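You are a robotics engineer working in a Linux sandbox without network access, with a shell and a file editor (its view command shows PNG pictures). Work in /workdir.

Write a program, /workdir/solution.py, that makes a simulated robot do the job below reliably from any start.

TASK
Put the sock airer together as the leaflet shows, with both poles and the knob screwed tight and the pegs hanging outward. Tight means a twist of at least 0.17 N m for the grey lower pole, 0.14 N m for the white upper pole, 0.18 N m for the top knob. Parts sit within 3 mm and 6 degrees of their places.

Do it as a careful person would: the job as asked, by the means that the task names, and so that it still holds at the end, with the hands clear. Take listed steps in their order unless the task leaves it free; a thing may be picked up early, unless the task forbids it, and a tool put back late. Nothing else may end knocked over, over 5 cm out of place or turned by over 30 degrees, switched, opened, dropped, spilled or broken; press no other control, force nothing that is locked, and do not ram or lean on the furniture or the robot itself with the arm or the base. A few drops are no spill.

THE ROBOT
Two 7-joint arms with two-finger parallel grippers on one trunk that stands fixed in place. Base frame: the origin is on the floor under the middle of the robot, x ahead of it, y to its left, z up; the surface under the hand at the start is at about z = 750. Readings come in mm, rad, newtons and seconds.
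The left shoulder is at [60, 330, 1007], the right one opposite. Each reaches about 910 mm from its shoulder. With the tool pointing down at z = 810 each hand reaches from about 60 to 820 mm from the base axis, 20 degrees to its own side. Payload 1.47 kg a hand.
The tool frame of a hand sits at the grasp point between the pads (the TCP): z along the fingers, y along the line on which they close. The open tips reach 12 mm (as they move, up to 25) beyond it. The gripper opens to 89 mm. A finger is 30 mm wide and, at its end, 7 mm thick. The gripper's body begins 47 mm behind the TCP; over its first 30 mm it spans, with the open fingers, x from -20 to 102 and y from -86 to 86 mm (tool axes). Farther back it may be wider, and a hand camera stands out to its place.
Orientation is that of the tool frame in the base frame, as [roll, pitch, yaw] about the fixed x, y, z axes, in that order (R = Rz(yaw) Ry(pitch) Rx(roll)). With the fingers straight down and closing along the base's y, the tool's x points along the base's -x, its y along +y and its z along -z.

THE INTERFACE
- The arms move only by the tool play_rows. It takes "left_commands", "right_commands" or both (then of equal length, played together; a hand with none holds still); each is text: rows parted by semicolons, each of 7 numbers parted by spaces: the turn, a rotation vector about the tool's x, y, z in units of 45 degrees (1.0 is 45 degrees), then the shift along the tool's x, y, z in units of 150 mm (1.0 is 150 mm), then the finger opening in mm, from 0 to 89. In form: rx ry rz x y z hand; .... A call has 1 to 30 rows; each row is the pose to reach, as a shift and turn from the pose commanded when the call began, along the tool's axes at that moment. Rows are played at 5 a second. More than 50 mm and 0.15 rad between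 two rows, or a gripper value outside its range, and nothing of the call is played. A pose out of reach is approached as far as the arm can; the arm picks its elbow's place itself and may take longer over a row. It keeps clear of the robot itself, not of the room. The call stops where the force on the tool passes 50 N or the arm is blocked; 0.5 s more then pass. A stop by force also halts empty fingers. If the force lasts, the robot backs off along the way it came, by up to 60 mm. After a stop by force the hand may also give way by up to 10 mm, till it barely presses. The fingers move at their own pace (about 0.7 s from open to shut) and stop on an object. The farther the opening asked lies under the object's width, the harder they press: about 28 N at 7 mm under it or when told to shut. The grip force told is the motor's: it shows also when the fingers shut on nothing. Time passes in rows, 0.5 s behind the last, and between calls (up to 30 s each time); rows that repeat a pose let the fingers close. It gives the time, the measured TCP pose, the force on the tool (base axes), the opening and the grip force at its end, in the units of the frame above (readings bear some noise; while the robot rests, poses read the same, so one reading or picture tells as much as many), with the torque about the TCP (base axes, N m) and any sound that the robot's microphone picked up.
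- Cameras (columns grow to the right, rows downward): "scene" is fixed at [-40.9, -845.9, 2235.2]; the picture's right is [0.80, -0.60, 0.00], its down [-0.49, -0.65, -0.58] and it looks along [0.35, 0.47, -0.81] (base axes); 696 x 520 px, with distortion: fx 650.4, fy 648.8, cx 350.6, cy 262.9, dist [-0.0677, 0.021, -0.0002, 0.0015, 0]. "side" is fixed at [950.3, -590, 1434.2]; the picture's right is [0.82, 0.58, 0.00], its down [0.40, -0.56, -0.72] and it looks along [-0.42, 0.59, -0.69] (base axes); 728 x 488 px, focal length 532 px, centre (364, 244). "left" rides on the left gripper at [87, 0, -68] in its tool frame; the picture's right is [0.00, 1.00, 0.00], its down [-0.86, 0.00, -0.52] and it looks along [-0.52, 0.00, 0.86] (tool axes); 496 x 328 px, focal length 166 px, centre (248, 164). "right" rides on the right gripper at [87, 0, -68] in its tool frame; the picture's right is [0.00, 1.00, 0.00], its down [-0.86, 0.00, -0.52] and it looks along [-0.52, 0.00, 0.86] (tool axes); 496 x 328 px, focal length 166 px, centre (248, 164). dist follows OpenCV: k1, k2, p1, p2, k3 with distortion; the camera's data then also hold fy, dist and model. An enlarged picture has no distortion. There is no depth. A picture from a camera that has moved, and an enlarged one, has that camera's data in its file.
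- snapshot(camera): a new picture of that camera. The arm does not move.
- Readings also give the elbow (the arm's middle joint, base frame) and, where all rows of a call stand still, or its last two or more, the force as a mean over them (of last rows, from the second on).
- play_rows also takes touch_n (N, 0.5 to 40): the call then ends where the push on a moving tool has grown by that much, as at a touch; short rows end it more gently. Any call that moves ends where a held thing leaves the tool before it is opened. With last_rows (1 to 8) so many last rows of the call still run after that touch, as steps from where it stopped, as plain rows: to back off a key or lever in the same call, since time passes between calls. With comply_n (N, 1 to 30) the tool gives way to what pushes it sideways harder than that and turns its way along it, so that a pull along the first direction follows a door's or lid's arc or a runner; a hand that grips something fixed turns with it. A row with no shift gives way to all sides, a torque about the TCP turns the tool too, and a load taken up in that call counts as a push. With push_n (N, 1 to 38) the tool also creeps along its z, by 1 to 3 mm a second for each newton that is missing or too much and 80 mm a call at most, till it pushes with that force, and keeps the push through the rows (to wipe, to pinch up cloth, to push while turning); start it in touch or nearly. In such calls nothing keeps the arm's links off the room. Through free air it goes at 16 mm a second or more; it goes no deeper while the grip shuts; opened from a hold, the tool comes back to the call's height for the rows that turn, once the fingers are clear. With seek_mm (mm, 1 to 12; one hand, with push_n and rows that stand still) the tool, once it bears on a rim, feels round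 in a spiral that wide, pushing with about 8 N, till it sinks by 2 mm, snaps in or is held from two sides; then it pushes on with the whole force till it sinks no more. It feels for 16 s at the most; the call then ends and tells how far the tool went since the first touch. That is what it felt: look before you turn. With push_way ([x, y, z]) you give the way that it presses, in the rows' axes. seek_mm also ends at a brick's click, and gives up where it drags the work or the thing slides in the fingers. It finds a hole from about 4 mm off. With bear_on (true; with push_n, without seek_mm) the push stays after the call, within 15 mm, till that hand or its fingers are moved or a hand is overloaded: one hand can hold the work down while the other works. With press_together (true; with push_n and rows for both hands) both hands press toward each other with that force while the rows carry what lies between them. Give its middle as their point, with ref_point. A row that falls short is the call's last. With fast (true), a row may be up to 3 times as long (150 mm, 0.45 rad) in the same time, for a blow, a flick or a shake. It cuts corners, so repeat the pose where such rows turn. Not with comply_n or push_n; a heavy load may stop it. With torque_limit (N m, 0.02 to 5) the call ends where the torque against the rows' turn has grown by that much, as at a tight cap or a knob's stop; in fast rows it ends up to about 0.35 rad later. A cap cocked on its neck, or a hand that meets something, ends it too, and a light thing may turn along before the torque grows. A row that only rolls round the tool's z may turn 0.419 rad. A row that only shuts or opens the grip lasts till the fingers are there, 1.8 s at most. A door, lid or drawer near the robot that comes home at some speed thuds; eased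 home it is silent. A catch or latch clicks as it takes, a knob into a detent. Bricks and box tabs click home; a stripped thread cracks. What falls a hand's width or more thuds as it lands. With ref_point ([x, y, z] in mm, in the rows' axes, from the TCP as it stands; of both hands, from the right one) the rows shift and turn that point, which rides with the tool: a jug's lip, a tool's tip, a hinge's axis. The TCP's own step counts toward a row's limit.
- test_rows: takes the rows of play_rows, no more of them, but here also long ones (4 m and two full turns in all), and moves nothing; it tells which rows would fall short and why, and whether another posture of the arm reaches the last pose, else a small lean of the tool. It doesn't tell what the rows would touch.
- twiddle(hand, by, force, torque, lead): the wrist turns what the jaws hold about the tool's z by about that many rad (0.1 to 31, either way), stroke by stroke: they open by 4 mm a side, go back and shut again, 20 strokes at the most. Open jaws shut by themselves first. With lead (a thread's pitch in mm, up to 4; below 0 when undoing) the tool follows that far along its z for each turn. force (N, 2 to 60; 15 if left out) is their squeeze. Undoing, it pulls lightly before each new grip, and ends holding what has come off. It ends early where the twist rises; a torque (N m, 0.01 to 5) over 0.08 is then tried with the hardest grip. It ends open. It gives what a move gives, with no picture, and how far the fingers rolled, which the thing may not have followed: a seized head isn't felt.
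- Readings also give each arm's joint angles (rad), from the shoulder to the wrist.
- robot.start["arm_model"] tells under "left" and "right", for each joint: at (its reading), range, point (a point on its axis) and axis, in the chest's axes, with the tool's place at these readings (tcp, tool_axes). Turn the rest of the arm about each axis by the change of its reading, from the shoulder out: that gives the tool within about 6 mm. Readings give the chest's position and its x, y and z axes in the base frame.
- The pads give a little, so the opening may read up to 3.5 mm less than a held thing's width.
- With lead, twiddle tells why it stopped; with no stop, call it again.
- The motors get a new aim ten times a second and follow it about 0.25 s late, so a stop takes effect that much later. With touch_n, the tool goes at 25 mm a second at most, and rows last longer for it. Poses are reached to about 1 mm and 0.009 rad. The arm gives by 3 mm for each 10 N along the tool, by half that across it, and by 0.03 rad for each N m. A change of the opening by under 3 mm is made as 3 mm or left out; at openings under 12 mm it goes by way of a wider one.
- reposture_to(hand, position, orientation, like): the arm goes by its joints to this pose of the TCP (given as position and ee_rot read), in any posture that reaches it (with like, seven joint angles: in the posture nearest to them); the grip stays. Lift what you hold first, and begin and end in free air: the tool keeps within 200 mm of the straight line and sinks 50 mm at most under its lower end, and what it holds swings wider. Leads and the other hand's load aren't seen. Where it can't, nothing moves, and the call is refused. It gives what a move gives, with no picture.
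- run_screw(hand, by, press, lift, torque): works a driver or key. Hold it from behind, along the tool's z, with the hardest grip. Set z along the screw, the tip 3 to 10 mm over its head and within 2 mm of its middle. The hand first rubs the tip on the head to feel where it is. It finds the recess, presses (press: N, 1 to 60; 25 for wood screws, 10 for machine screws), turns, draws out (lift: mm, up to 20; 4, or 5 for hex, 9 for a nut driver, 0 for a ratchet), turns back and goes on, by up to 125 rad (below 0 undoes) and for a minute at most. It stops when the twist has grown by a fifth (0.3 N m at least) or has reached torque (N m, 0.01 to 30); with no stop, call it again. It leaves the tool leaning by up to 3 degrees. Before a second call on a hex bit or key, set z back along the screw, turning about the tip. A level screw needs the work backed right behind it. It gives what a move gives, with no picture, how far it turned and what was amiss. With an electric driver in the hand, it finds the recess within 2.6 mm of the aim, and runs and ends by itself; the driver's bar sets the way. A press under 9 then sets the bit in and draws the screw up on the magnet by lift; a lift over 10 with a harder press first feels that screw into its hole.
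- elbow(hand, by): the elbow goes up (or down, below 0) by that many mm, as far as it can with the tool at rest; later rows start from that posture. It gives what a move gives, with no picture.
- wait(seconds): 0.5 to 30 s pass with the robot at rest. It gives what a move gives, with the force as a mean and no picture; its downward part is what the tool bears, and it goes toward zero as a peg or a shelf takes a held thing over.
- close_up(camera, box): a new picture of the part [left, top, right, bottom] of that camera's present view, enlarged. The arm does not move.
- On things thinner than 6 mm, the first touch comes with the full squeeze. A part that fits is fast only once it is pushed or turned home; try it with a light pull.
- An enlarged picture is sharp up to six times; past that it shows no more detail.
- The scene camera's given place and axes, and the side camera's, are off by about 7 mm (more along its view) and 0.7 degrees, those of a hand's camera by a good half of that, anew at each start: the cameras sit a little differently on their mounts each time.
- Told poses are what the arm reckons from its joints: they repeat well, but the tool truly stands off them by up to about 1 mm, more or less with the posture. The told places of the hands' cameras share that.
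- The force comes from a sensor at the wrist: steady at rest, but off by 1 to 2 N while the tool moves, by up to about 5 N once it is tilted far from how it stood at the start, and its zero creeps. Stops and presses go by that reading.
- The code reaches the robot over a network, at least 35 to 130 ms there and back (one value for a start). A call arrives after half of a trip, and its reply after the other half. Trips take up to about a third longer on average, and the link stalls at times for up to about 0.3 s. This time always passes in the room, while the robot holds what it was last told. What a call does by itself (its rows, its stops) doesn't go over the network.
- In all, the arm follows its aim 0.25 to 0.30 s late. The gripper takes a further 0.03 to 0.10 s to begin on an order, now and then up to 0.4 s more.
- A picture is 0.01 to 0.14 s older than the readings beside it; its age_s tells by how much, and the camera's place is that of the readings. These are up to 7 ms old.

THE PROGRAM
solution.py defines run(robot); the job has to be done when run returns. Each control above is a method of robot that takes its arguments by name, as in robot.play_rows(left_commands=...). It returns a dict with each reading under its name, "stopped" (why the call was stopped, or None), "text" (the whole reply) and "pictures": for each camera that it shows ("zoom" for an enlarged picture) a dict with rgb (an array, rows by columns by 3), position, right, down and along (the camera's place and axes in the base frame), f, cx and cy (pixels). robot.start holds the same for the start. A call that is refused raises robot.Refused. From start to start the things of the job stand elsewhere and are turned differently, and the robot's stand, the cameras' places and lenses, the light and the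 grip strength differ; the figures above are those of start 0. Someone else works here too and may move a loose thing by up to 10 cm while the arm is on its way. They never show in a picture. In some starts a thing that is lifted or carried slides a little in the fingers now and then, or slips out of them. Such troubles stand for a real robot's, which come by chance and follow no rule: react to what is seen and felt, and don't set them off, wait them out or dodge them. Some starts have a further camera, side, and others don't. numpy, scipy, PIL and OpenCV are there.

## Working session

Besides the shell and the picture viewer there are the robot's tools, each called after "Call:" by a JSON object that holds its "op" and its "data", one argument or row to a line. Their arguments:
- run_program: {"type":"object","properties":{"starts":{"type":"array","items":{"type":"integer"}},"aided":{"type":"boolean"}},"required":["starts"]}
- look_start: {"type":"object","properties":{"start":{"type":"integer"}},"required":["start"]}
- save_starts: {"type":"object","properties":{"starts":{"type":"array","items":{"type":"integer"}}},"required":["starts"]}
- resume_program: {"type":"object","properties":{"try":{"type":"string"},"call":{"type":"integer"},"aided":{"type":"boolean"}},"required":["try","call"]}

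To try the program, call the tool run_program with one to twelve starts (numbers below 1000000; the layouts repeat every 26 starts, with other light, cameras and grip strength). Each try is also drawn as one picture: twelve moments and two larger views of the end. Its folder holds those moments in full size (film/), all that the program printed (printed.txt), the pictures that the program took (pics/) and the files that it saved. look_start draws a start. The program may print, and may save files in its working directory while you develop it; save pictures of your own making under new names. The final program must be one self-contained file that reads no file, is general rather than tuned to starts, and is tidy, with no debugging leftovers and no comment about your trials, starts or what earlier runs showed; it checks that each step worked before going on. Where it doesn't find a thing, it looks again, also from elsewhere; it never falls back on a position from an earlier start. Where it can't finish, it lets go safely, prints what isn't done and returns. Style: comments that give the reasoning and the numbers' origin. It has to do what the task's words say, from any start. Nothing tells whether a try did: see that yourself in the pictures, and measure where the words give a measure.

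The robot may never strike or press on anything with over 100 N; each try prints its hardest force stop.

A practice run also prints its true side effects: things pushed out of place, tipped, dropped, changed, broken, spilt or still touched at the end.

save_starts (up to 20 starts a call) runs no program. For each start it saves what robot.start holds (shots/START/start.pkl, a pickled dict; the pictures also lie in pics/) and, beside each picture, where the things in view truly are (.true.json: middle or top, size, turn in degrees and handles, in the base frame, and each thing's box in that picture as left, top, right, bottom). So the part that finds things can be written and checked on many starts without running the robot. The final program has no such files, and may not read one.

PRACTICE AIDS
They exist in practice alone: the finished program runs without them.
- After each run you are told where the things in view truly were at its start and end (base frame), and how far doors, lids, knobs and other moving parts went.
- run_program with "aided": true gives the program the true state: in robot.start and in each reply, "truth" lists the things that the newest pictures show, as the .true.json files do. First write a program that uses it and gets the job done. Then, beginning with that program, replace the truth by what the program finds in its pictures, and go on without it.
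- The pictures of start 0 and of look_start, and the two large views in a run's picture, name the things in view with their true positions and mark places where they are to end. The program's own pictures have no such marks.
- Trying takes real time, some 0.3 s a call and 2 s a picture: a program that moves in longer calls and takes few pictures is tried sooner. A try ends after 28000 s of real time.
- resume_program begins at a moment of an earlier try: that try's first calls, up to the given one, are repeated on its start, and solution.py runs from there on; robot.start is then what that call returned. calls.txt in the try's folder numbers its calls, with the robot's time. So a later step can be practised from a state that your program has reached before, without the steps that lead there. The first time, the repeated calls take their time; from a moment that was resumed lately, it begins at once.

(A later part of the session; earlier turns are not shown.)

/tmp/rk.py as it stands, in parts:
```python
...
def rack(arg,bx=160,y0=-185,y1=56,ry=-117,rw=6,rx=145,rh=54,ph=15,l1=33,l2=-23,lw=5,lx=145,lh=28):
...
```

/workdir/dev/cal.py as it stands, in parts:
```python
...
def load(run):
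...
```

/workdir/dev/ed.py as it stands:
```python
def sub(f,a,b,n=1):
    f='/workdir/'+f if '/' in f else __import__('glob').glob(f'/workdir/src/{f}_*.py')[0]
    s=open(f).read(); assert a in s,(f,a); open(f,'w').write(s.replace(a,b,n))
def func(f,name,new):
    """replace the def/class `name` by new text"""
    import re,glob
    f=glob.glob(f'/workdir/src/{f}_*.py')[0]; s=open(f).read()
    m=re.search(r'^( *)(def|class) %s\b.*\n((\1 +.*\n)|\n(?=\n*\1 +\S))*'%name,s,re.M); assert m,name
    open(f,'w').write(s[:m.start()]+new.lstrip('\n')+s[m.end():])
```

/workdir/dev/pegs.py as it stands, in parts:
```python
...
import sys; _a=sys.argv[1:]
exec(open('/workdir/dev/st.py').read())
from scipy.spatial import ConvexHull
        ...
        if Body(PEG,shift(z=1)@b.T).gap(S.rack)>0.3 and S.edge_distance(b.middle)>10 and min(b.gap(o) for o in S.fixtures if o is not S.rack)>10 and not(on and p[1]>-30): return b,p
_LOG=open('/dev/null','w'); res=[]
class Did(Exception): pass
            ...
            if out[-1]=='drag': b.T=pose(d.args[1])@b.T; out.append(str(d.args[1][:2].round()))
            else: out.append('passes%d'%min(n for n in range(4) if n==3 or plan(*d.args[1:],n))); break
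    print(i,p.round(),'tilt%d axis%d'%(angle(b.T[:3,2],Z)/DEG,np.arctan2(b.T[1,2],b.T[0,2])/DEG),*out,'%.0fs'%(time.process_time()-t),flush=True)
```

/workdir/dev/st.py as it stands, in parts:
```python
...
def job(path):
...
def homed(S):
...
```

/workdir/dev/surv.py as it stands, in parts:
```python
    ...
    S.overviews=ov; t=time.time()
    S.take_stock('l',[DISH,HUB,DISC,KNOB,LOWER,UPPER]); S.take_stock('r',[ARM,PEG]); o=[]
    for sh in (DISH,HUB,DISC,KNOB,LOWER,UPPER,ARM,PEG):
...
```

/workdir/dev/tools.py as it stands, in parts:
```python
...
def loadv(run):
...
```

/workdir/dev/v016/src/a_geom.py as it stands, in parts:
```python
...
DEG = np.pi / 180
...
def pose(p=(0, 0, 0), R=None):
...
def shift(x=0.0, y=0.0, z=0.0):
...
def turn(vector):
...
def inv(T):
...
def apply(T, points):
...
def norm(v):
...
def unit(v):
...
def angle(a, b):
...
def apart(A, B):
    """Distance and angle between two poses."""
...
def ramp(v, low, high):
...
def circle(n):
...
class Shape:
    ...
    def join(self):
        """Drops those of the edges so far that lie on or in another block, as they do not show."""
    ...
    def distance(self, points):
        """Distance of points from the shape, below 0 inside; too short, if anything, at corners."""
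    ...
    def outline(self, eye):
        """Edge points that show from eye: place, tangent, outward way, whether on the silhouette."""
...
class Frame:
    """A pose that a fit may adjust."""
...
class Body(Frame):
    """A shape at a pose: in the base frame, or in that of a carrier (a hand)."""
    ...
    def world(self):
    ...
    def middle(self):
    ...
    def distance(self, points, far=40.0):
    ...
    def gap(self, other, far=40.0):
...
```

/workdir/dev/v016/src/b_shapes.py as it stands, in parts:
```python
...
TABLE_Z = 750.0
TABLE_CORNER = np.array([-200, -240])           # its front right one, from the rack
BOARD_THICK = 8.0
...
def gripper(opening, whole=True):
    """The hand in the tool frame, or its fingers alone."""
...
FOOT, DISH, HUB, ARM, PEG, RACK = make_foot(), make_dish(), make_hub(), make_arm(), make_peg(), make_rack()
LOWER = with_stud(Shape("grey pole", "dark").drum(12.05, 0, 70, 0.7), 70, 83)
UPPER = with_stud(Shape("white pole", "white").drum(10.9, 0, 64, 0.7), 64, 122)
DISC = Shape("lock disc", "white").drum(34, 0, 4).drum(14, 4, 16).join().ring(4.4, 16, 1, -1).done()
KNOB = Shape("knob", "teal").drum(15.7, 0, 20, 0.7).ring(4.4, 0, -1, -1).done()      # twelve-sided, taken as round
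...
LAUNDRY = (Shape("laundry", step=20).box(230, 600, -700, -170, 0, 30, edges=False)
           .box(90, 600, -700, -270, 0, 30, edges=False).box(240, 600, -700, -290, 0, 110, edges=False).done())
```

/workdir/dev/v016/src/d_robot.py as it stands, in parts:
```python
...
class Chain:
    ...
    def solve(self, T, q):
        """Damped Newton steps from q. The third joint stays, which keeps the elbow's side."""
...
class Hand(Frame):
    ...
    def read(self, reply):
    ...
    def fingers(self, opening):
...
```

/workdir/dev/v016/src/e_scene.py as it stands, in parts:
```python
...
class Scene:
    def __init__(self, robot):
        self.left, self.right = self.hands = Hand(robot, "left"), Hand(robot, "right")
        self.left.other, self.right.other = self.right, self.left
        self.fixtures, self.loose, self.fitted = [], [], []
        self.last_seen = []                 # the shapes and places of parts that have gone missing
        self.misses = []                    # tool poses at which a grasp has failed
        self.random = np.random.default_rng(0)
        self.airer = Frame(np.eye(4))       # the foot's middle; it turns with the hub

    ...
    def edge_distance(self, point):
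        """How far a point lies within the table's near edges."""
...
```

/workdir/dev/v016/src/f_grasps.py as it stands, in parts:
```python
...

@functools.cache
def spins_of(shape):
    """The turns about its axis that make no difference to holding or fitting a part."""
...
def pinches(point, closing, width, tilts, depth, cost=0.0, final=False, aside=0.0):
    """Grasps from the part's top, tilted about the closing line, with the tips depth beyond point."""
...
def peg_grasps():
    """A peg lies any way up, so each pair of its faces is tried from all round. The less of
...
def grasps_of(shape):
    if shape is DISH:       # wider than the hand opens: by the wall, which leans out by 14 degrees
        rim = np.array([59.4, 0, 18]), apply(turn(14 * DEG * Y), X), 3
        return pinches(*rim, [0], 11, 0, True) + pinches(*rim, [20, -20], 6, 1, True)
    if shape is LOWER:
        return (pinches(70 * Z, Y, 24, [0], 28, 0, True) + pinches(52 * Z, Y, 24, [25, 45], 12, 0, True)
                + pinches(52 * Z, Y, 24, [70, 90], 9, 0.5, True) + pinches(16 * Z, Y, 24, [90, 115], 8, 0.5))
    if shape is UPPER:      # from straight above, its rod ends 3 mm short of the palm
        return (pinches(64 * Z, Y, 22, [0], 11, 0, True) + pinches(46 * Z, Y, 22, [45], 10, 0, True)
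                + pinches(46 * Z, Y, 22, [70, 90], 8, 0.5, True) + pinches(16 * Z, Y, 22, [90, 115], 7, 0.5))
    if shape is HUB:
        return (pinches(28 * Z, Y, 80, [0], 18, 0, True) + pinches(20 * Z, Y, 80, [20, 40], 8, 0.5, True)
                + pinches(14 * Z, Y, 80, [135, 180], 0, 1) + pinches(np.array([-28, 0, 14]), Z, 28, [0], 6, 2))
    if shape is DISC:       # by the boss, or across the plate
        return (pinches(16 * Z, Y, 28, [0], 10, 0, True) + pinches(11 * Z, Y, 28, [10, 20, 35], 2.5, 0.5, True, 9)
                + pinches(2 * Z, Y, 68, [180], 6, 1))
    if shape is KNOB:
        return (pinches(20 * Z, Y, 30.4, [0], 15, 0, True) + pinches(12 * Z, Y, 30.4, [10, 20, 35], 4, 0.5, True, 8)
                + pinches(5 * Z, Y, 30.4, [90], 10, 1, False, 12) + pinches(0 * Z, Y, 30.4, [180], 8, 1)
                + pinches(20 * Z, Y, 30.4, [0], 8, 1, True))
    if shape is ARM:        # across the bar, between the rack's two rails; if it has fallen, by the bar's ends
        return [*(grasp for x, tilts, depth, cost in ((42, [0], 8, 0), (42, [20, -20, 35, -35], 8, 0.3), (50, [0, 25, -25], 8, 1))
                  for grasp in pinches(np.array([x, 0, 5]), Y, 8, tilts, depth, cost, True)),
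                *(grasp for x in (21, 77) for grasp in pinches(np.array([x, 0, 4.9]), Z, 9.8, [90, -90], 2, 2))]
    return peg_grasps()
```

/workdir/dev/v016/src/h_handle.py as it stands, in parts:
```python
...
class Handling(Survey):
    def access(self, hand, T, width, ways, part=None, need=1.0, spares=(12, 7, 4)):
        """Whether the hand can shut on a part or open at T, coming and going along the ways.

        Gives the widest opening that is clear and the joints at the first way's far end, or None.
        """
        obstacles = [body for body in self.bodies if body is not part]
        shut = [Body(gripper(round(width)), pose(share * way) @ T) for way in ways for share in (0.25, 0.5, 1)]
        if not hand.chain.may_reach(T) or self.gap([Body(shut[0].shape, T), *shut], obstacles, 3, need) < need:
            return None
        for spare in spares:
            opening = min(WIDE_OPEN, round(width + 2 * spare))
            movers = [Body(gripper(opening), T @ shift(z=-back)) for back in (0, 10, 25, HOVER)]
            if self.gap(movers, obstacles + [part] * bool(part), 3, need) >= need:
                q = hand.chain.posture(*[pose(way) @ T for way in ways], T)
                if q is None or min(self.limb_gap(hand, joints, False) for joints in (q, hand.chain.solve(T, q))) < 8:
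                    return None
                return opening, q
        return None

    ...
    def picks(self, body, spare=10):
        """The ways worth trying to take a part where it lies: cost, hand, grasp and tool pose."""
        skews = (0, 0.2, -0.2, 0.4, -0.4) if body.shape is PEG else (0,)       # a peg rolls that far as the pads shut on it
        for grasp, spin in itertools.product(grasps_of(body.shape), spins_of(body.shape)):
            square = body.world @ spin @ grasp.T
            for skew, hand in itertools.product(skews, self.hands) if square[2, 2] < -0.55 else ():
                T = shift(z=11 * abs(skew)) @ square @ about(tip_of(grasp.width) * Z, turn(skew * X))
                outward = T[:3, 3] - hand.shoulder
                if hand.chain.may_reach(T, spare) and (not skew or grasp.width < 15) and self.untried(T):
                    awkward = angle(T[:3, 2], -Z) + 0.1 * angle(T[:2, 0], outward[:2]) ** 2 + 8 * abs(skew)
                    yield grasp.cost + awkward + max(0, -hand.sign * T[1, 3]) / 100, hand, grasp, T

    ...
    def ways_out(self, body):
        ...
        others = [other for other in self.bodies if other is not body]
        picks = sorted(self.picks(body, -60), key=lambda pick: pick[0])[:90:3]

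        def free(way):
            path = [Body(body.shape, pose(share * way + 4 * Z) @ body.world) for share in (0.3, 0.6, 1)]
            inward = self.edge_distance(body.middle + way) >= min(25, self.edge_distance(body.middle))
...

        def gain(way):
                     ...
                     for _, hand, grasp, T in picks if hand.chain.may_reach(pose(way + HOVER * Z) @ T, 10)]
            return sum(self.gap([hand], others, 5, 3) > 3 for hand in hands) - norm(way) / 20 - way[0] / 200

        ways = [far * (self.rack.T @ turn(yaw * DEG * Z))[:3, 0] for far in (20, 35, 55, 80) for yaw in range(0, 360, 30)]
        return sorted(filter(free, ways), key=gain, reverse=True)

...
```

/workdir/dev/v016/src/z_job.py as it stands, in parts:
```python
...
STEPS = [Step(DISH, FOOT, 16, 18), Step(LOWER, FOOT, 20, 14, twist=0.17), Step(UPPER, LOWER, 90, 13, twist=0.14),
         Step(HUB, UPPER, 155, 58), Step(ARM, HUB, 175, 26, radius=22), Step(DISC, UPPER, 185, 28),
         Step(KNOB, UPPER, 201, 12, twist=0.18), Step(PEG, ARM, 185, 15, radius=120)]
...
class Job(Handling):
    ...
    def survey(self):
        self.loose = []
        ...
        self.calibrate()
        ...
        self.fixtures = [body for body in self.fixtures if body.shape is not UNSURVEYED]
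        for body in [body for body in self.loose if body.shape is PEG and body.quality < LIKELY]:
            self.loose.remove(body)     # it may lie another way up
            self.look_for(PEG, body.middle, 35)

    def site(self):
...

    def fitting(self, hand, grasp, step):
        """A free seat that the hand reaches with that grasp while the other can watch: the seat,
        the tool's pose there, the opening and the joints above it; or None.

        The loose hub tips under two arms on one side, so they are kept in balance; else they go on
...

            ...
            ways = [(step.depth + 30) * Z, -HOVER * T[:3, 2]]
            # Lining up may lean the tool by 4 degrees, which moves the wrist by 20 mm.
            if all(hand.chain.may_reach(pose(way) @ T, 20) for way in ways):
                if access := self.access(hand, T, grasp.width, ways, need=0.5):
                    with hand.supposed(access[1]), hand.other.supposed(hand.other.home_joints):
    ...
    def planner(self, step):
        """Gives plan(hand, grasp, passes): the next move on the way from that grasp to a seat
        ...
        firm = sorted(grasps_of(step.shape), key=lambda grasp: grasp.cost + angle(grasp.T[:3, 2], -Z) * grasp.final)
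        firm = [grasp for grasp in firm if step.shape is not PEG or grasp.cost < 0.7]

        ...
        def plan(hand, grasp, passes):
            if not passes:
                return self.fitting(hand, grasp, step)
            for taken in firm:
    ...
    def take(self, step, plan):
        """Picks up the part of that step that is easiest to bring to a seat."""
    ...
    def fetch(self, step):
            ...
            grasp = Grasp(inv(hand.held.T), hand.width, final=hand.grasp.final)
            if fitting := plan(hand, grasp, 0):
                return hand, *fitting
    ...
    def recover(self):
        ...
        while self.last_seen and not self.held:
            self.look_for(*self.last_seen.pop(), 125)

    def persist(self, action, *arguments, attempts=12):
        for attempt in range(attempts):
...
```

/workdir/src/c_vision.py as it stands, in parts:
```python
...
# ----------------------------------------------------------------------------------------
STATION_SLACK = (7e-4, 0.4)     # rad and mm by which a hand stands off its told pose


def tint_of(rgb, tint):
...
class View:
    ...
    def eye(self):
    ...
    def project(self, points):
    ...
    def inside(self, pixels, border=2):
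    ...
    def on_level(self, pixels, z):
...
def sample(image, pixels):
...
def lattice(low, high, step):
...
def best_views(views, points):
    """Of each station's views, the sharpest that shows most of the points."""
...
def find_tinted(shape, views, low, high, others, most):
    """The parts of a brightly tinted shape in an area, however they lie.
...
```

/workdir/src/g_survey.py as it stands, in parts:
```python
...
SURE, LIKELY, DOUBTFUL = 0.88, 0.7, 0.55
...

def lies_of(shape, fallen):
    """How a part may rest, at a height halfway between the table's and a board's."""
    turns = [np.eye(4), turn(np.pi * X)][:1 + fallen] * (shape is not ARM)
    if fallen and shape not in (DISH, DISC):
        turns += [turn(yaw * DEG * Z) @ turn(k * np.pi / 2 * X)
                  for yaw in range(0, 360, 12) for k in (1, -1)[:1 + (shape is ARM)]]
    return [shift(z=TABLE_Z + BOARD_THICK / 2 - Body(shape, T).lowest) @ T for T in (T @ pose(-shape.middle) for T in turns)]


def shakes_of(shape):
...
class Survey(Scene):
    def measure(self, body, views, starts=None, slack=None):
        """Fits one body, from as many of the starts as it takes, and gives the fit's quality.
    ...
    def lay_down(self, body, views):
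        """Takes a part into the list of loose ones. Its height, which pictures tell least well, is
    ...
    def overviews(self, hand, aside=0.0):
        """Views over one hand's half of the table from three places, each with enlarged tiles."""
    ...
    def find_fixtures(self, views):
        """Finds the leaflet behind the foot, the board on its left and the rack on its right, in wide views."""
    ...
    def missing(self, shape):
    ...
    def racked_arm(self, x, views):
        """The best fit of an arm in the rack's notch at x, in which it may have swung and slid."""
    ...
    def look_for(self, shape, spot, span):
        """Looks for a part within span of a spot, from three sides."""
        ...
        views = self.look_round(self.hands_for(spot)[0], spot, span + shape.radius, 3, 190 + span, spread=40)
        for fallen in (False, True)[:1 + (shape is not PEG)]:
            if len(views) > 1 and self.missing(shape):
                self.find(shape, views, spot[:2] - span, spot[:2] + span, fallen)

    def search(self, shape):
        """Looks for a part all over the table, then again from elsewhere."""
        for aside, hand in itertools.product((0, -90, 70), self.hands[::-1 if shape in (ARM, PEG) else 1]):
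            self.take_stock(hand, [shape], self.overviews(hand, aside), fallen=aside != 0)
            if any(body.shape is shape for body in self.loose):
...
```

```bash
cd /workdir; cat > /tmp/e8.py <<'EOF'
exec(open('/workdir/dev/ed.py').read())
func('c','sweep','''
def contrast(shape, T, views, others, step=2.0, shifts=np.zeros((1, 1, 3))):
    """The share of a shape's silhouette across which its tint falls, at T and each of the shifts. For
    a part, a fall on one side only is the edge of something larger, and wood inside is no part."""
    total, count = np.zeros((2, len(shifts)))
    for view in views:
        points, _, outs, outer, shown = shape.outline(apply(inv(T), view.eye))
        some = np.flatnonzero(outer & shown)
        some = some[np.linspace(0, len(some) - 1, 36).astype(int)]
        inner, beyond = (view.project(shifts + apply(T, points[some] + k * step * outs[some])) for k in (-1, 1))
        tint, clear = view.tint(shape.tint), view.clear(tuple(others))
        valid = sample(clear, beyond) * sample(clear, inner) * view.inside(beyond)
        fall = ramp(sample(tint, inner) - sample(tint, beyond), 0.02, 0.2) * valid
        if shape.radius < PART_RADIUS:
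            fall *= 1 - sample(view.tint("warm"), inner)
            total -= norm(fall @ unit((beyond - inner).mean(0))) / len(some)
        total, count = total + fall.mean(1), count + valid.mean(1)
    return total / (count + 0.3)


def sweep(shape, lies, views, low, high, others=(), step=3.0, most=5):
    """Likely poses of a shape: slides it, in each of the lies, over the area from low to high (x, y)."""
    grid, found = lattice((-8 * step, -8 * step, 0), (8 * step, 8 * step, 0), step).reshape(-1, 1, 3), []
    for x, y in itertools.product(*(np.arange(a + 8 * step, b + 8 * step, 17 * step) for a, b in zip(low, high))):
        near = grid + (x, y, TABLE_Z + 15)
        if shape.tint in ("teal", "blue") and max(sample(v.tint(shape.tint), v.project(near)).max() for v in views) < 0.5:
            continue
        sharpest = best_views(views, near.mean(0) + (8 * step + shape.radius) * circle(8)) if shape.radius < PART_RADIUS else views
        for T in shift(x, y) @ np.array(lies):
            score = contrast(shape, T, sharpest, others, step, grid)
            found.append((score.max(), pose(grid[score.argmax(), 0]) @ T))
    found.sort(key=lambda f: -f[0])
    return found[:most]
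''')
sub('c','''by which a hand stands off its told pose
''','''by which a hand stands off its told pose
PART_RADIUS = 70                # mm: the loose parts are smaller, the foot and the fixtures larger
''')
EOF
python /tmp/e8.py; cat > dev/fallen.py <<'EOF'
exec(open('/workdir/dev/tools.py').read())
note=lambda *a:None
CASES=[('016_start21',p,ARM) for p in (137,140,143,146,149,152,203,206,209)]+[('016_start18',p,ARM) for p in (135,147,156,162,171)]+[('016_start23',p,ARM) for p in (139,142,163)]+[('016_start19',p,LOWER) for p in (95,99,102,112,116)]+[('016_start24',p,LOWER) for p in (86,90,93,103)]+[('016_start14',p,LOWER) for p in (99,102)]
for run,p,shape in CASES[int(sys.argv[1])::2]:
    V=loadv(run); views=[V[i]() for i in range(p-3,p)]; state=views[0].state
    for v in views: v.own.append(v.other)
    S=Survey.__new__(Survey); S.hands=[]; S.fixtures=state[:5]; S.loose=state[5:]; S.fitted=[]
    spot=np.mean([v.on_level(np.array([[248,164.]]),765)[0,:2] for v in views[1:]],0); t=time.time()
    G=sweep(shape,lies_of(shape,True),views,np.maximum(spot-125,(365,-900)),spot+125,S.loose,most=6); o=[]
    for s,T in G:
        b=Body(shape,T); S.measure(b,views); o.append((b.quality+contrast(shape,b.T,views,S.loose)[0],b.quality,s,b))
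    o.sort(key=lambda x:-x[0]); b=o[0][3]
    print(run[9:],p,shape.name,b.middle.round(),'tilt%d'%(angle(b.T[:3,2],Z)/DEG),' '.join('s%.2f q%.2f c%.2f |'%(s,q,c-q) for c,q,s,b in o[:3]),'%.0fs'%(time.time()-t),flush=True)
EOF
python dev/fallen.py 0 > /tmp/o1 2>&1 & python dev/fallen.py 1 > /tmp/o2 2>&1; wait; cat /tmp/o1 /tmp/o2 | sort -n -k1,1 -k2,2
```

```text
14 99 grey pole [780. 180. 761.] tilt90 s0.65 q0.89 c0.65 | s0.64 q0.82 c0.69 | s0.61 q0.81 c0.64 | 14s
14 102 grey pole [776. 161. 762.] tilt90 s0.68 q0.87 c0.76 | s0.65 q0.87 c0.73 | s0.59 q0.76 c0.77 | 9s
18 135 arm [654. -26. 754.] tilt90 s0.45 q0.80 c0.51 | s0.45 q0.79 c0.52 | s0.53 q0.80 c0.51 | 25s
18 147 arm [654. -26. 754.] tilt80 s0.46 q0.76 c0.57 | s0.54 q0.78 c0.55 | s0.52 q0.67 c0.55 | 18s
18 156 arm [654. -25. 754.] tilt79 s0.46 q0.79 c0.56 | s0.57 q0.80 c0.52 | s0.57 q0.69 c0.54 | 19s
18 162 arm [654. -26. 755.] tilt85 s0.55 q0.75 c0.56 | s0.45 q0.75 c0.53 | s0.51 q0.65 c0.46 | 20s
18 171 arm [654. -26. 754.] tilt85 s0.45 q0.78 c0.56 | s0.54 q0.76 c0.57 | s0.55 q0.68 c0.54 | 16s
19 95 grey pole [ 363. -216.  792.] tilt9 s0.33 q0.68 c0.18 | s0.28 q0.65 c0.14 | s0.16 q0.33 c0.13 | 21s
19 99 grey pole [ 392. -165.  795.] tilt176 s0.26 q0.40 c0.19 | s0.20 q0.39 c0.19 | s0.23 q0.41 c0.10 | 12s
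19 102 grey pole [ 365. -446.  766.] tilt73 s0.17 q0.38 c0.14 | s0.16 q0.39 c0.11 | s0.20 q0.36 c0.13 | 9s
19 112 grey pole [ 463. -226.  766.] tilt103 s0.21 q0.41 c0.09 | s0.22 q0.38 c0.08 | s0.21 q0.35 c0.11 | 12s
19 116 grey pole [ 403. -176.  795.] tilt176 s0.37 q0.53 c0.35 | s0.30 q0.53 c0.33 | s0.25 q0.50 c0.29 | 7s
21 137 arm [652.  28. 762.] tilt87 s0.33 q0.54 c0.43 | s0.32 q0.52 c0.42 | s0.33 q0.52 c0.40 | 26s
21 140 arm [657.  25. 758.] tilt86 s0.40 q0.50 c0.35 | s0.41 q0.48 c0.35 | s0.39 q0.47 c0.33 | 24s
21 143 arm [ 803. -316.  761.] tilt93 s0.27 q0.34 c0.18 | s0.28 q0.32 c0.15 | s0.24 q0.31 c0.17 | 14s
21 146 arm [658. -21. 763.] tilt95 s0.21 q0.47 c0.26 | s0.22 q0.49 c0.24 | s0.21 q0.51 c0.18 | 18s
21 149 arm [652. -19. 760.] tilt90 s0.19 q0.46 c0.22 | s0.18 q0.45 c0.20 | s0.18 q0.38 c0.09 | 15s
21 152 arm [657. -25. 760.] tilt97 s0.19 q0.54 c0.18 | s0.19 q0.52 c0.18 | s0.17 q0.53 c0.17 | 15s
21 203 arm [644.  16. 754.] tilt89 s0.71 q0.88 c0.52 | s0.68 q0.74 c0.42 | s0.53 q0.73 c0.38 | 14s
21 206 arm [644.  17. 754.] tilt86 s0.68 q0.79 c0.59 | s0.60 q0.69 c0.63 | s0.58 q0.67 c0.59 | 23s
21 209 arm [643.  16. 754.] tilt86 s0.62 q0.79 c0.70 | s0.56 q0.70 c0.63 | s0.56 q0.69 c0.64 | 22s
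23 139 arm [ 681. -109.  764.] tilt88 s0.75 q0.69 c0.87 | s0.60 q0.70 c0.85 | s0.56 q0.72 c0.81 | 18s
23 142 arm [ 681. -109.  763.] tilt91 s0.73 q0.72 c0.85 | s0.47 q0.72 c0.85 | s0.73 q0.68 c0.76 | 34s
23 163 arm [ 545. -119.  762.] tilt97 s0.68 q0.86 c0.68 | s0.67 q0.80 c0.61 | s0.51 q0.81 c0.47 | 25s
24 86 grey pole [364.   8. 763.] tilt89 s0.20 q0.56 c0.14 | s0.19 q0.56 c0.13 | s0.20 q0.52 c0.10 | 8s
24 90 grey pole [ 374. -153.  797.] tilt179 s0.23 q0.53 c0.17 | s0.22 q0.59 c0.08 | s0.26 q0.62 c0.05 | 7s
24 93 grey pole [ 363. -235.  799.] tilt172 s0.18 q0.60 c0.16 | s0.18 q0.58 c0.07 | s0.18 q0.45 c0.16 | 15s
24 103 grey pole [474. -85. 766.] tilt88 s0.16 q0.46 c0.10 | s0.13 q0.50 c0.02 | s0.12 q0.50 c0.03 | 9s
```

```bash
cd /workdir; cat > /tmp/e9.py <<'EOF'
exec(open('/workdir/dev/ed.py').read())
func('g','lies_of','''
def lies_of(shape, fallen):
    """How a part may rest, upright or fallen, at a height halfway between the table's and a board's."""
    turns = [turn(fallen * np.pi * X)] * (shape is not ARM)
    if fallen and shape not in (DISH, DISC):
        sides = [turn(np.pi / 2 * X)] + [turn(-np.pi / 2 * X), turn(10 * DEG * Y)] * (shape is ARM)     # the last, on its hook
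        turns += [turn(yaw * DEG * Z) @ side for yaw in range(0, 360, 12) for side in sides]
    return [shift(z=TABLE_Z + BOARD_THICK / 2 - Body(shape, T).lowest) @ T for T in (T @ pose(-shape.middle) for T in turns)]
''')
func('g','find','''
    def guesses(self, shape, views, low, high, fallen):
        """Fits of a shape wherever the views suggest it between low and high (x, y)."""
        if shape is PEG:
            return [] if fallen else find_tinted(PEG, views, low, high, self.things, self.missing(PEG) + 1)
        if shape is ARM and not fallen:
            return [self.racked_arm(x, views) for x in range(-125, 126, 50)]
        places = sweep(shape, lies_of(shape, fallen), views, low, high, self.loose + self.fitted, most=10 if fallen else 4)
        bodies = [Body(shape, T) for _, T in places]
        for body in bodies:
            near = best_views(views, body.corners)
            if self.measure(body, near, [body.T]) > 0.4 or shape is ARM:
                self.measure(body, near)
        return bodies

    def plausible(self, body, views):
        """Whether a fit is good, rests on something, and is neither a known part nor a fold of the laundry."""
        parts, spot = self.loose + self.fitted, np.array([[*body.middle[:2], TABLE_Z + 10]])
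        # Wood grain and shadows can give a plain shape most of its edges, but not its contrast as well.
        clear = body.shape is PEG or body.quality + contrast(body.shape, body.T, best_views(views, body.corners), parts)[0] > 1.1
        return (body.quality > DOUBTFUL and clear and body.lowest > TABLE_Z - 6 and self.gap([body], self.things, 9) < 8
                and all(other.distance(body.middle[None])[0] > 1 and body.gap(other, 1) > -3.5 for other in parts)
                and all(room.distance(spot)[0] > 0 for room in self.fixtures if room.shape is LAUNDRY))

    def find(self, shape, views, low, high):
        """Adds the parts of a shape that the views show between low and high (x, y) to the loose ones.
        Unless it is sure of them standing, it tries them fallen as well, which takes far longer."""
        low = np.maximum(low, self.rack.T[:2, 3] + TABLE_CORNER - (15, 60))
        bodies = self.guesses(shape, views, low, high, False)
        if sum(body.quality > 0.78 and self.plausible(body, views) for body in bodies) < self.missing(shape):
            bodies += self.guesses(shape, views, low, high, True)
        for body in sorted(bodies, key=lambda body: -body.quality):
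            if self.missing(shape) and self.plausible(body, views):
                self.lay_down(body, best_views(views, body.corners))
''')
func('g','take_stock','''
    def take_stock(self, hand, shapes, views):
        """Looks for parts in the overviews of one hand's half of the table."""
        middle = (self.board if hand is self.left else self.rack).middle[:2]
        for shape in shapes if views else ():
            self.find(shape, views, middle - (230, 310), middle + (340, 310))
''')
sub('g',', self.overviews(hand, aside), fallen=aside != 0)',', self.overviews(hand, aside))')
sub('g','''        for fallen in (False, True)[:1 + (shape is not PEG)]:
            if len(views) > 1 and self.missing(shape):
                self.find(shape, views, spot[:2] - span, spot[:2] + span, fallen)
''','''        if len(views) > 1 and self.missing(shape):
            self.find(shape, views, spot[:2] - span, spot[:2] + span)
''')
EOF
python /tmp/e9.py; cat dev/surv.py
```

```text
"""offline survey on the saved views of a run: surv.py RUN starts..."""
exec(open('/workdir/dev/tools.py').read())
import re
if os.environ.get('SS'): STATION_SLACK=eval(os.environ['SS'])
def note(*a): pass
for s in sys.argv[2:]:
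    run=f'{sys.argv[1]}_start{s}'; V=loadv(run); L=open(f'/workdir/runs/{run}/log.txt').read().split('=== SAVED survey')[0].split('\n')
    P=lambda l:int(re.search(r' p(\d+)\]',l)[1])
    p0=P([l for l in L if 'calibrated' in l][0]); F=[l for l in L if '] found' in l]; p1,p2=P(F[0]),P(F[-1])
    tr=json.load(open(f'/workdir/shots/{int(s)%26+52}/pics/000_scene.true.json')); tr=tr if isinstance(tr,list) else tr['things']
    st=pickle.load(open(f'/workdir/runs/{run}/state_survey.pkl','rb'))
    S=Survey.__new__(Survey); S.fixtures=[Body(SHAPES[n],T) for n,T,q in st['fix']]; S.board,S.rack=S.fixtures[1:3]; S.airer=Frame(st['airer']); S.fitted=[Body(FOOT,np.eye(4),S.airer)]; S.loose=[]; S.hands=[]; S.left,S.right='l','r'; S.last_seen={}
    def ov(hand,aside=0):
        vs=[V[i]() for i in (range(p0,p1) if hand=='l' else range(p1,p2))]
        for v in vs: v.own.append(v.other)
        return vs
    S.overviews=ov; t=time.time()
    S.take_stock('l',[DISH,HUB,DISC,KNOB,LOWER,UPPER]); S.take_stock('r',[ARM,PEG]); o=[]
    for sh in (DISH,HUB,DISC,KNOB,LOWER,UPPER,ARM,PEG):
        B=[b for b in S.loose if b.shape is sh]; T=[t for t in tr if sh.name in t['name']]
        E=np.array([min((t['centre']-b.middle for t in T),key=norm) if T else (0,0,758-b.lowest) for b in B]).reshape(-1,3)
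        o.append(f"{sh.name[:4]}{len(B) if len(B)!=1 else ''} "+('%.2f %.1f/%.1f'%(min(b.quality for b in B),norm(E[:,:2]).max(),E[np.abs(E[:,2]).argmax(),2]) if B else ''))
    print(s,'%.0fs'%(time.time()-t),' | '.join(o),flush=True)
    if os.environ.get('V'):
        sh=SHAPES[os.environ['V']]; vs=ov('r' if sh in (ARM,PEG) else 'l'); print('rack',S.rack.T[:3,3],heading(S.rack.T)/DEG,S.rack.quality)
        for b in S.loose:
            if b.shape is sh:
                T=[t for t in tr if sh.name in t['name']]; nv=best_views(vs,b.corners)
                print(b.T[:3,3],'%.2f'%b.quality,min((t['centre']-b.middle for t in T),key=norm,default=0),round(heading(b.T)/DEG,1),[(vs.index(v),round(float(fit([b],[v],{},(),S.things)),2)) for v in nv])
        mont.mont([draw(v,S.loose+[S.rack],gamma=.8) for v in vs],3,'/workdir/pics/a.png',[str(i) for i in range(len(vs))])
```

```bash
cd /workdir; cat > /tmp/e10.py <<'EOF'
exec(open('/workdir/dev/ed.py').read())
func('g','find','''
    def find(self, shape, views, low, high):
        """Adds the parts of a shape that the views show between low and high (x, y) to the loose ones.
        Unless it is sure of them standing, it tries them fallen as well, which takes far longer."""
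        wide, low = max(high - low) > 100, np.maximum(low, self.rack.T[:2, 3] + TABLE_CORNER - (15, 60))
        standing, fallen = self.guesses(shape, views, low, high, False), []
        if sum(body.quality > 0.75 and self.plausible(body, views) for body in standing) < self.missing(shape):
            fallen = self.guesses(shape, views, low, high, True)
        for body in sorted(standing + fallen, key=lambda body: 0.05 * (body in fallen) - body.quality):
            if self.missing(shape) and self.plausible(body, views):
                self.lay_down(body, best_views(views, body.corners))
                if wide and (body.quality < LIKELY or body in fallen):
                    self.unsure.append(body)
''')
sub('g','''    def search(self, shape):''','''    def look_closer(self):
        """Looks again at parts that, seen from afar, might as well lie another way round."""
        while self.unsure:
            body = self.unsure.pop()
            if body in self.loose:
                self.loose.remove(body)
                self.look_for(body.shape, body.middle, 35)

    def search(self, shape):''')
sub('g','''self.overviews(hand, aside))
''','''self.overviews(hand, aside))
            self.look_closer()
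''')
sub('e','''        self.misses = [] ''','''        self.unsure = []                    # loose parts that want a closer look
        self.misses = [] ''')
sub('z','''        for body in [body for body in self.loose if body.shape is PEG and body.quality < LIKELY]:
            self.loose.remove(body)     # it may lie another way up
            self.look_for(PEG, body.middle, 35)
''','''        self.look_closer()
''')
sub('z','''self.last_seen.pop(), 125)
''','''self.last_seen.pop(), 125)
            self.look_closer()
''')
EOF
python /tmp/e10.py; cat > dev/surv.py <<'EOF'
"""offline survey on the saved views of a run: surv.py RUN starts..."""
exec(open('/workdir/dev/tools.py').read())
import re
def note(*a): pass
for s in sys.argv[2:]:
    run=f'{sys.argv[1]}_start{s}'; V=loadv(run); L=open(f'/workdir/runs/{run}/log.txt').read().split('=== SAVED survey')[0].split('\n')
    p0=int(re.search(r' p(\d+)\]',[l for l in L if 'calibrated' in l][0])[1])
    st=pickle.load(open(f'/workdir/runs/{run}/state_survey.pkl','rb')); vs=[V[i]() for i in range(p0,p0+18)]
    for v in vs: v.own.append(v.other)
    k=[v.d['side'] for v in vs].index('right'); W=dict(l=vs[:min(k,9)],r=[v for v in vs[k:k+9] if v.d['side']=='right' and v.d['call']<=st['call']])
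    S=Survey.__new__(Survey); S.airer=Frame(st['airer']); S.fitted=[Body(FOOT,np.eye(4),S.airer)]; S.loose=[]; S.unsure=[]; S.left,S.right='l','r'
    S.hands=[type('H',(),dict(mount=W[k][0].mount,held=None)) for k in 'lr']; S.fixtures=S.find_fixtures(W['l']+W['r']); t=time.time()
    S.take_stock('l',[DISH,HUB,DISC,KNOB,LOWER,UPPER],W['l']); S.take_stock('r',[ARM,PEG],W['r']); o=[]
    for sh in (DISH,HUB,DISC,KNOB,LOWER,UPPER,ARM,PEG):
        B=[b for b in S.loose if b.shape is sh]; old=[Body(sh,T) for n,T,q in st['loose'] if n==sh.name]; vs=W['r' if sh in (ARM,PEG) else 'l']
        E=max([min([norm(t.middle-b.middle) for t in old],default=99) for b in B],default=0)
        o.append(f"{sh.name[:4]}{len(B) if len(B)!=1 else ''} "+('%.2f+%.2f'%(min(b.quality for b in B),min(contrast(sh,b.T,best_views(vs,b.corners),[o for o in S.loose if o is not b])[0] for b in B))+(' OFF%d'%E)*int(E>2.5)+' ?'*sum(b in S.unsure for b in B) if B else 'MISSING'))
    print(s,'%.0fs'%(time.time()-t),'|'.join(o),flush=True)
    if len(S.loose)==18: pickle.dump([(b.shape.name,b.world) for b in S.bodies],open(f'/workdir/dev/layouts/{int(s)%26}.pkl','wb'))
EOF
python dev/surv.py 016 13 14 15 16 17 18 19 20 21 22 23 24 > /tmp/o1 2>&1 & python dev/surv.py 014 104 105 106 107 108 109 110 111 112 113 114 115 > /tmp/o2 2>&1; wait; cat /tmp/o1 /tmp/o2
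```

```text
Still running in the background as job /tmp/bash_jobs.1000/6491bfebb4a8 (pid 9829).
```

```bash
cd /workdir; cat > /tmp/e11.py <<'EOF'
exec(open('/workdir/dev/ed.py').read())
sub('f','''@functools.cache
def grasps_of''','''def side_pinches(points, closing, width, holds):
    """Grasps all along a fallen rod or bar. Each of the holds is a lean along it, a depth and a shift
    aside: the more the hand leans, the more the pads hold with a corner, to stay off the ground."""
    return [grasp for point, (lean, depth, aside), k, side in itertools.product(points, holds, (1, -1), (1, -1))
            if (lean or k > 0) and (closing[2] or side > 0)
            for grasp in pinches(point, closing, width, [90 * side + k * lean], depth, 1.3 + lean / 100 + 2 / (2 + depth), aside=k * aside)]


@functools.cache
def grasps_of''')
s=open('/workdir/src/f_grasps.py').read()
i=s.index('    if shape is LOWER:'); j=s.index('    if shape is HUB:')
s=s[:i]+'''    fallen = np.outer((16, 32, 48), Z), Y
    holds = [(lean, depth, aside) for lean, aside in ((0, 0), (20, 8), (40, 10)) for depth in (7.5, 4)]
    if shape is LOWER:
        return (pinches(70 * Z, Y, 24, [0], 28, 0, True) + pinches(52 * Z, Y, 24, [25, 35, 45], 12, 0, True)
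                + pinches(52 * Z, Y, 24, [55, 70, 90], 9, 0.5, True) + pinches(16 * Z, Y, 24, [90, 115], 8, 0.5)
                + side_pinches(*fallen, 24, holds))
    if shape is UPPER:      # from straight above, its rod ends 3 mm short of the palm
        return (pinches(64 * Z, Y, 22, [0], 11, 0, True) + pinches(46 * Z, Y, 22, [45], 10, 0, True)
                + pinches(46 * Z, Y, 22, [55, 70, 90], 8, 0.5, True) + pinches(16 * Z, Y, 22, [90, 115], 7, 0.5)
                + side_pinches(*fallen, 22, holds))
'''+s[j:]
i=s.index('    if shape is ARM:  '); j=s.index('    return peg_grasps()')
s=s[:i]+'''    if shape is ARM:        # across the bar, best between the rack's two rails
        tops = [(42, [0], 0), (42, [20, -20, 35, -35], 0.3)] + [(x, [0, 25, -25], 0.8 + x / 250) for x in (50, 64, 78)]
        return [*(grasp for x, tilts, cost in tops for grasp in pinches(np.array([x, 0, 5]), Y, 8, tilts, 8, cost, True)),
                *side_pinches(lattice((21, 0, 4.9), (77, 0, 4.9), 7).reshape(-1, 3), Z, 9.8, ((0, 2, 0), (20, 1, 12), (40, 0.5, 13)))]
'''+s[j:]
s=s.replace('Z, 28, [0], 6, 2))','Z, 28, [0], 6, 1.2))')
open('/workdir/src/f_grasps.py','w').write(s)
sub('h','''if body.shape is PEG else (0,)       # a peg rolls''','''if body.shape in (ARM, PEG) else (0,)     # it rolls''')
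sub('h','hand.chain.solve(T, q))) < 8:','hand.chain.solve(T, q))) < 2:')
sub('z','''if step.shape is not PEG or grasp.cost < 0.7]''','''if grasp.cost < (0.7 if step.shape is PEG else 1.25)]''')
sub('z','def fitting(self, hand, grasp, step):','def fitting(self, hand, grasp, step, margin=0):')
sub('z','''        the tool's pose there, the opening and the joints above it; or None.
''','''        the tool's pose there, the opening and the joints above it; or None. A grasp that is only
        planned needs a margin (mm), as the part will not sit just so in the fingers.
''')
sub('z','pose(way) @ T, 20) for way','pose(way) @ T, 14 + 6 * margin) for way')
sub('z','''4 degrees, which moves the wrist by 20 mm''','''3 degrees, which moves the wrist by 14 mm''')
sub('z','grasp.width, ways, need=0.5):','grasp.width, ways, need=margin - 0.5):')
sub('z','return self.fitting(hand, grasp, step)','return self.fitting(hand, grasp, step, margin=1)')
sub('z','if fitting := plan(hand, grasp, 0):','if fitting := self.fitting(hand, grasp, step):')
sub('h','''for share in (0.3, 0.6, 1)]''','''for share in np.arange(1, 0, -12 / norm(way))]''')
sub('h','''for far in (20, 35, 55, 80) for yaw in range(0, 360, 30)]''','''
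                for far in (20, 35, 55, 80, 120, 170, 230) for yaw in range(0, 360, 30)]''')
sub('h','[:3, 0] \n','[:3, 0]\n')
sub('h','''        picks = sorted(self.picks(body, -60), key=lambda pick: pick[0])[:90:3]
''','''        picks = sorted((pick for pick in self.picks(body, -60) if Body(gripper(round(pick[2].width), False), pick[3]).lowest > body.lowest),
                       key=lambda pick: pick[0])[:90:3]
''')
sub('h','''            return sum(self.gap([hand], others, 5, 3) > 3 for hand in hands) - norm(way) / 20 - way[0] / 200''','''            return 6 * np.sqrt(sum(self.gap([hand], others, 5, 3) > 3 for hand in hands)) - norm(way) / 20 - way[0] / 200''')
EOF
cat > dev/drops.py <<'EOF'
"""python dev/drops.py SEED N shape...: random fallen lies along the carrying way -> what take() would do"""
import sys; _a=sys.argv[1:]
exec(open('/workdir/dev/st.py').read())
rng=np.random.default_rng(int(_a[0])); _LOG=open('/dev/null','w')
class Did(Exception): pass
def pick(hand,body,grasp,T,opening,q): raise Did('pick %s w%d c%.1f tilt%d open%d sk%.1f'%(hand.side[0],grasp.width,grasp.cost,angle(T[:3,2],-Z)/DEG,opening,min(apart(body.world@s@grasp.T,T)[1] for s in spins_of(body.shape))),hand,grasp)
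def note(*a):
    if a[0]=='DRAG': raise Did('drag',a[3])
def lie(S,sh,a):
    while 1:
        L=lies_of(sh,True) if sh is not PEG else [turn(rng.uniform(0,7)*Z)@turn(k*86*DEG*X)@pose(-PEG.middle) for k in(1,-1)]
        L=[T for T in L if sh not in(ARM,LOWER,UPPER) or abs(T[2,2])<.5]; T=L[rng.integers(len(L)) if rng.random()<.6 or sh not in (HUB,KNOB) else 0]
        p=a+(S.airer.T[:2,3]-a)*rng.uniform(0,1.1)+rng.normal(0,40,2); b=Body(sh,shift(*p)@T); b.T=shift(z=750.3-b.lowest)@b.T
        for z in (0,8,19,28):
            c=Body(sh,shift(z=z)@b.T); under=np.array([[*c.middle[:2],749+z]])
            if S.gap([c],S.bodies)>0.1 and S.edge_distance(c.middle)>10 and (not z or min(o.distance(under)[0] for o in S.things)<(0 if z<25 else 25*(sh is ARM))): return c
for name in _a[2:]:
  for i in range(int(_a[1])):
    tag=name+str(rng.integers(1,7) if name in('arm','peg') else 1); path=rng.choice(sorted(glob.glob(f'/workdir/runs/01[46]*/state_{tag}.pkl')))
    S=homed(job(path)); S.pick=pick; step=[s for s in STEPS if s.shape.name[:4]==name][0]; t=time.process_time(); out=[]
    P=[b for b in S.loose if b.shape is step.shape]
    if not P: continue
    S.loose=[b for b in S.loose if b not in P]; S.fixtures+=P[1:]; b=lie(S,step.shape,P[0].middle[:2]); rest=S.loose; d0=(b.middle.round(),'airer',(b.middle-S.airer.T[:3,3])[:2].round(),'rack',(b.middle-S.rack.T[:3,3])[:2].round(),'tilt%d'%(angle(b.T[:3,2],Z)/DEG))
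    pickle.dump((path,b.T),open(f'/tmp/drop_{_a[0]}_{name}{i}.pkl','wb'))
    for k in range(4):
        S.loose=rest+[b]; plan=S.planner(step)
        try: S.take(step,plan)
        except Trouble: out.append('NONE'); break
        except Did as d:
            out.append(d.args[0])
            if out[-1]=='drag': b.T=pose(d.args[1])@b.T; out.append(str(d.args[1][:2].round()))
            else: out.append('passes%d'%min(n for n in range(4) if n==3 or plan(*d.args[1:],n))); break
    print(i,path[23:-4].replace('/state',''),*d0,*out,'%.0fs'%(time.process_time()-t),flush=True)
EOF
sleep 200; cat /tmp/o1 /tmp/o2
```

```text
13 19s dish 0.83+0.77|hub 0.96+0.80|lock 0.95+0.64|knob 0.85+0.89|grey 0.93+0.82|whit 0.92+0.63|arm6 0.82+0.78|peg6 0.83+-0.00
14 55s dish 0.84+0.81|hub 0.93+0.77|lock 0.91+0.76|knob 0.92+0.75|grey 0.76+0.74 OFF99 ?|whit 0.88+0.62|arm6 0.87+0.79|peg6 0.80+-0.00
15 28s dish 0.81+0.77|hub 0.96+0.75|lock 0.86+0.63|knob 0.85+0.88|grey 0.91+0.77|whit 0.86+0.65|arm6 0.83+0.64|peg6 0.81+0.00
16 113s dish 0.82+0.84|hub 0.97+0.79|lock 0.86+0.79|knob 0.88+0.87|grey 0.93+0.84|whit 0.93+0.61|arm6 0.71+0.70|peg6 0.61+0.00 ? ? ?
17 30s dish 0.84+0.73|hub 0.96+0.83|lock 0.95+0.76|knob 0.87+0.88|grey 0.94+0.76|whit 0.88+0.66|arm6 0.87+0.81|peg6 0.62+0.00 ?
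18 158s dish 0.87+0.79|hub 0.95+0.78|lock 0.84+0.66|knob 0.85+0.81|grey 0.90+0.81|whit 0.89+0.61|arm6 0.74+0.68|peg6 0.61+0.00 OFF7 ?
19 126s dish 0.86+0.80|hub 0.91+0.62|lock 0.83+0.67|knob 0.90+0.89|grey 0.85+0.75 OFF99 ?|whit 0.93+0.57|arm6 0.72+0.64|peg6 0.74+0.00
20 19s dish 0.82+0.79|hub 0.94+0.84|lock 0.89+0.80|knob 0.91+0.87|grey 0.91+0.79|whit 0.89+0.61|arm6 0.83+0.67|peg6 0.61+0.00 OFF6 ?
21 18s dish 0.85+0.79|hub 0.94+0.79|lock 0.94+0.90|knob 0.80+0.82|grey 0.90+0.68|whit 0.88+0.57|arm6 0.94+0.68|peg6 0.63+0.00 ?
22 29s dish 0.89+0.80|hub 0.97+0.79|lock 0.92+0.90|knob 0.91+0.82|grey 0.92+0.79|whit 0.90+0.56|arm6 0.84+0.64|peg6 0.78+-0.00
23 92s dish 0.90+0.79|hub 0.97+0.84|lock 0.91+0.83|knob 0.89+0.82|grey 0.93+0.84|whit 0.89+0.57|arm6 0.74+0.77|peg6 0.77+0.00
104 18s dish 0.89+0.82|hub 0.95+0.81|lock 0.86+0.77|knob 0.91+0.75|grey 0.95+0.82|whit 0.91+0.60|arm6 0.79+0.69|peg5 0.59+-0.00 OFF13 ?
105 20s dish 0.91+0.77|hub 0.92+0.74|lock 0.86+0.80|knob 0.85+0.85|grey 0.94+0.87|whit 0.92+0.64|arm6 0.79+0.79|peg6 0.77+0.00
106 23s dish 0.82+0.80|hub 0.96+0.76|lock 0.87+0.64|knob 0.79+0.75|grey 0.92+0.81|whit 0.87+0.62|arm6 0.86+0.75|peg5 0.75+-0.00
107 25s dish 0.86+0.83|hub 0.98+0.76|lock 0.94+0.67|knob 0.86+0.79|grey 0.90+0.67|whit 0.93+0.63|arm6 0.88+0.69|peg6 0.81+-0.00
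108 28s dish 0.85+0.83|hub 0.96+0.85|lock 0.98+0.86|knob 0.87+0.79|grey 0.92+0.80|whit 0.90+0.65|arm6 0.84+0.71|peg5 0.79+-0.00
109 54s dish 0.89+0.82|hub 0.92+0.75|lock 0.87+0.76|knob 0.85+0.81|grey 0.96+0.88|whit 0.94+0.61|arm6 0.87+0.74|peg6 0.68+0.00 OFF4 ?
110 20s dish 0.88+0.73|hub 0.95+0.84|lock 0.94+0.87|knob 0.90+0.85|grey 0.89+0.77|whit 0.93+0.59|arm6 0.84+0.73|peg6 0.64+-0.00 ?
111 43s dish 0.88+0.79|hub 0.96+0.69|lock 0.86+0.77|knob 0.85+0.75|grey 0.94+0.83|whit 0.91+0.59|arm6 0.88+0.68|peg5 0.58+-0.00 OFF14 ?
112 28s dish 0.83+0.84|hub 0.96+0.79|lock 0.85+0.77|knob 0.82+0.72|grey 0.96+0.85|whit 0.87+0.61|arm6 0.83+0.67 OFF380|peg6 0.68+-0.00 OFF95 ?
113 151s dish 0.86+0.84|hub 0.91+0.75|lock 0.85+0.78|knob 0.84+0.83|grey 0.93+0.83|whit 0.88+0.60|arm6 0.59+0.53 OFF99 ? ?|peg4 0.58+0.00 OFF7 ? ? ?
114 89s dish 0.80+0.72|hub 0.93+0.77|lock 0.84+0.73|knob 0.75+0.59|grey 0.95+0.85|whit 0.75+0.56|arm6 0.82+0.54|peg6 0.62+-0.00 OFF13 ?
115 24s dish 0.88+0.76|hub 0.92+0.57|lock 0.84+0.78|knob 0.90+0.75|grey 0.95+0.85|whit 0.93+0.58|arm6 0.90+0.60|peg6 0.80+0.00
```

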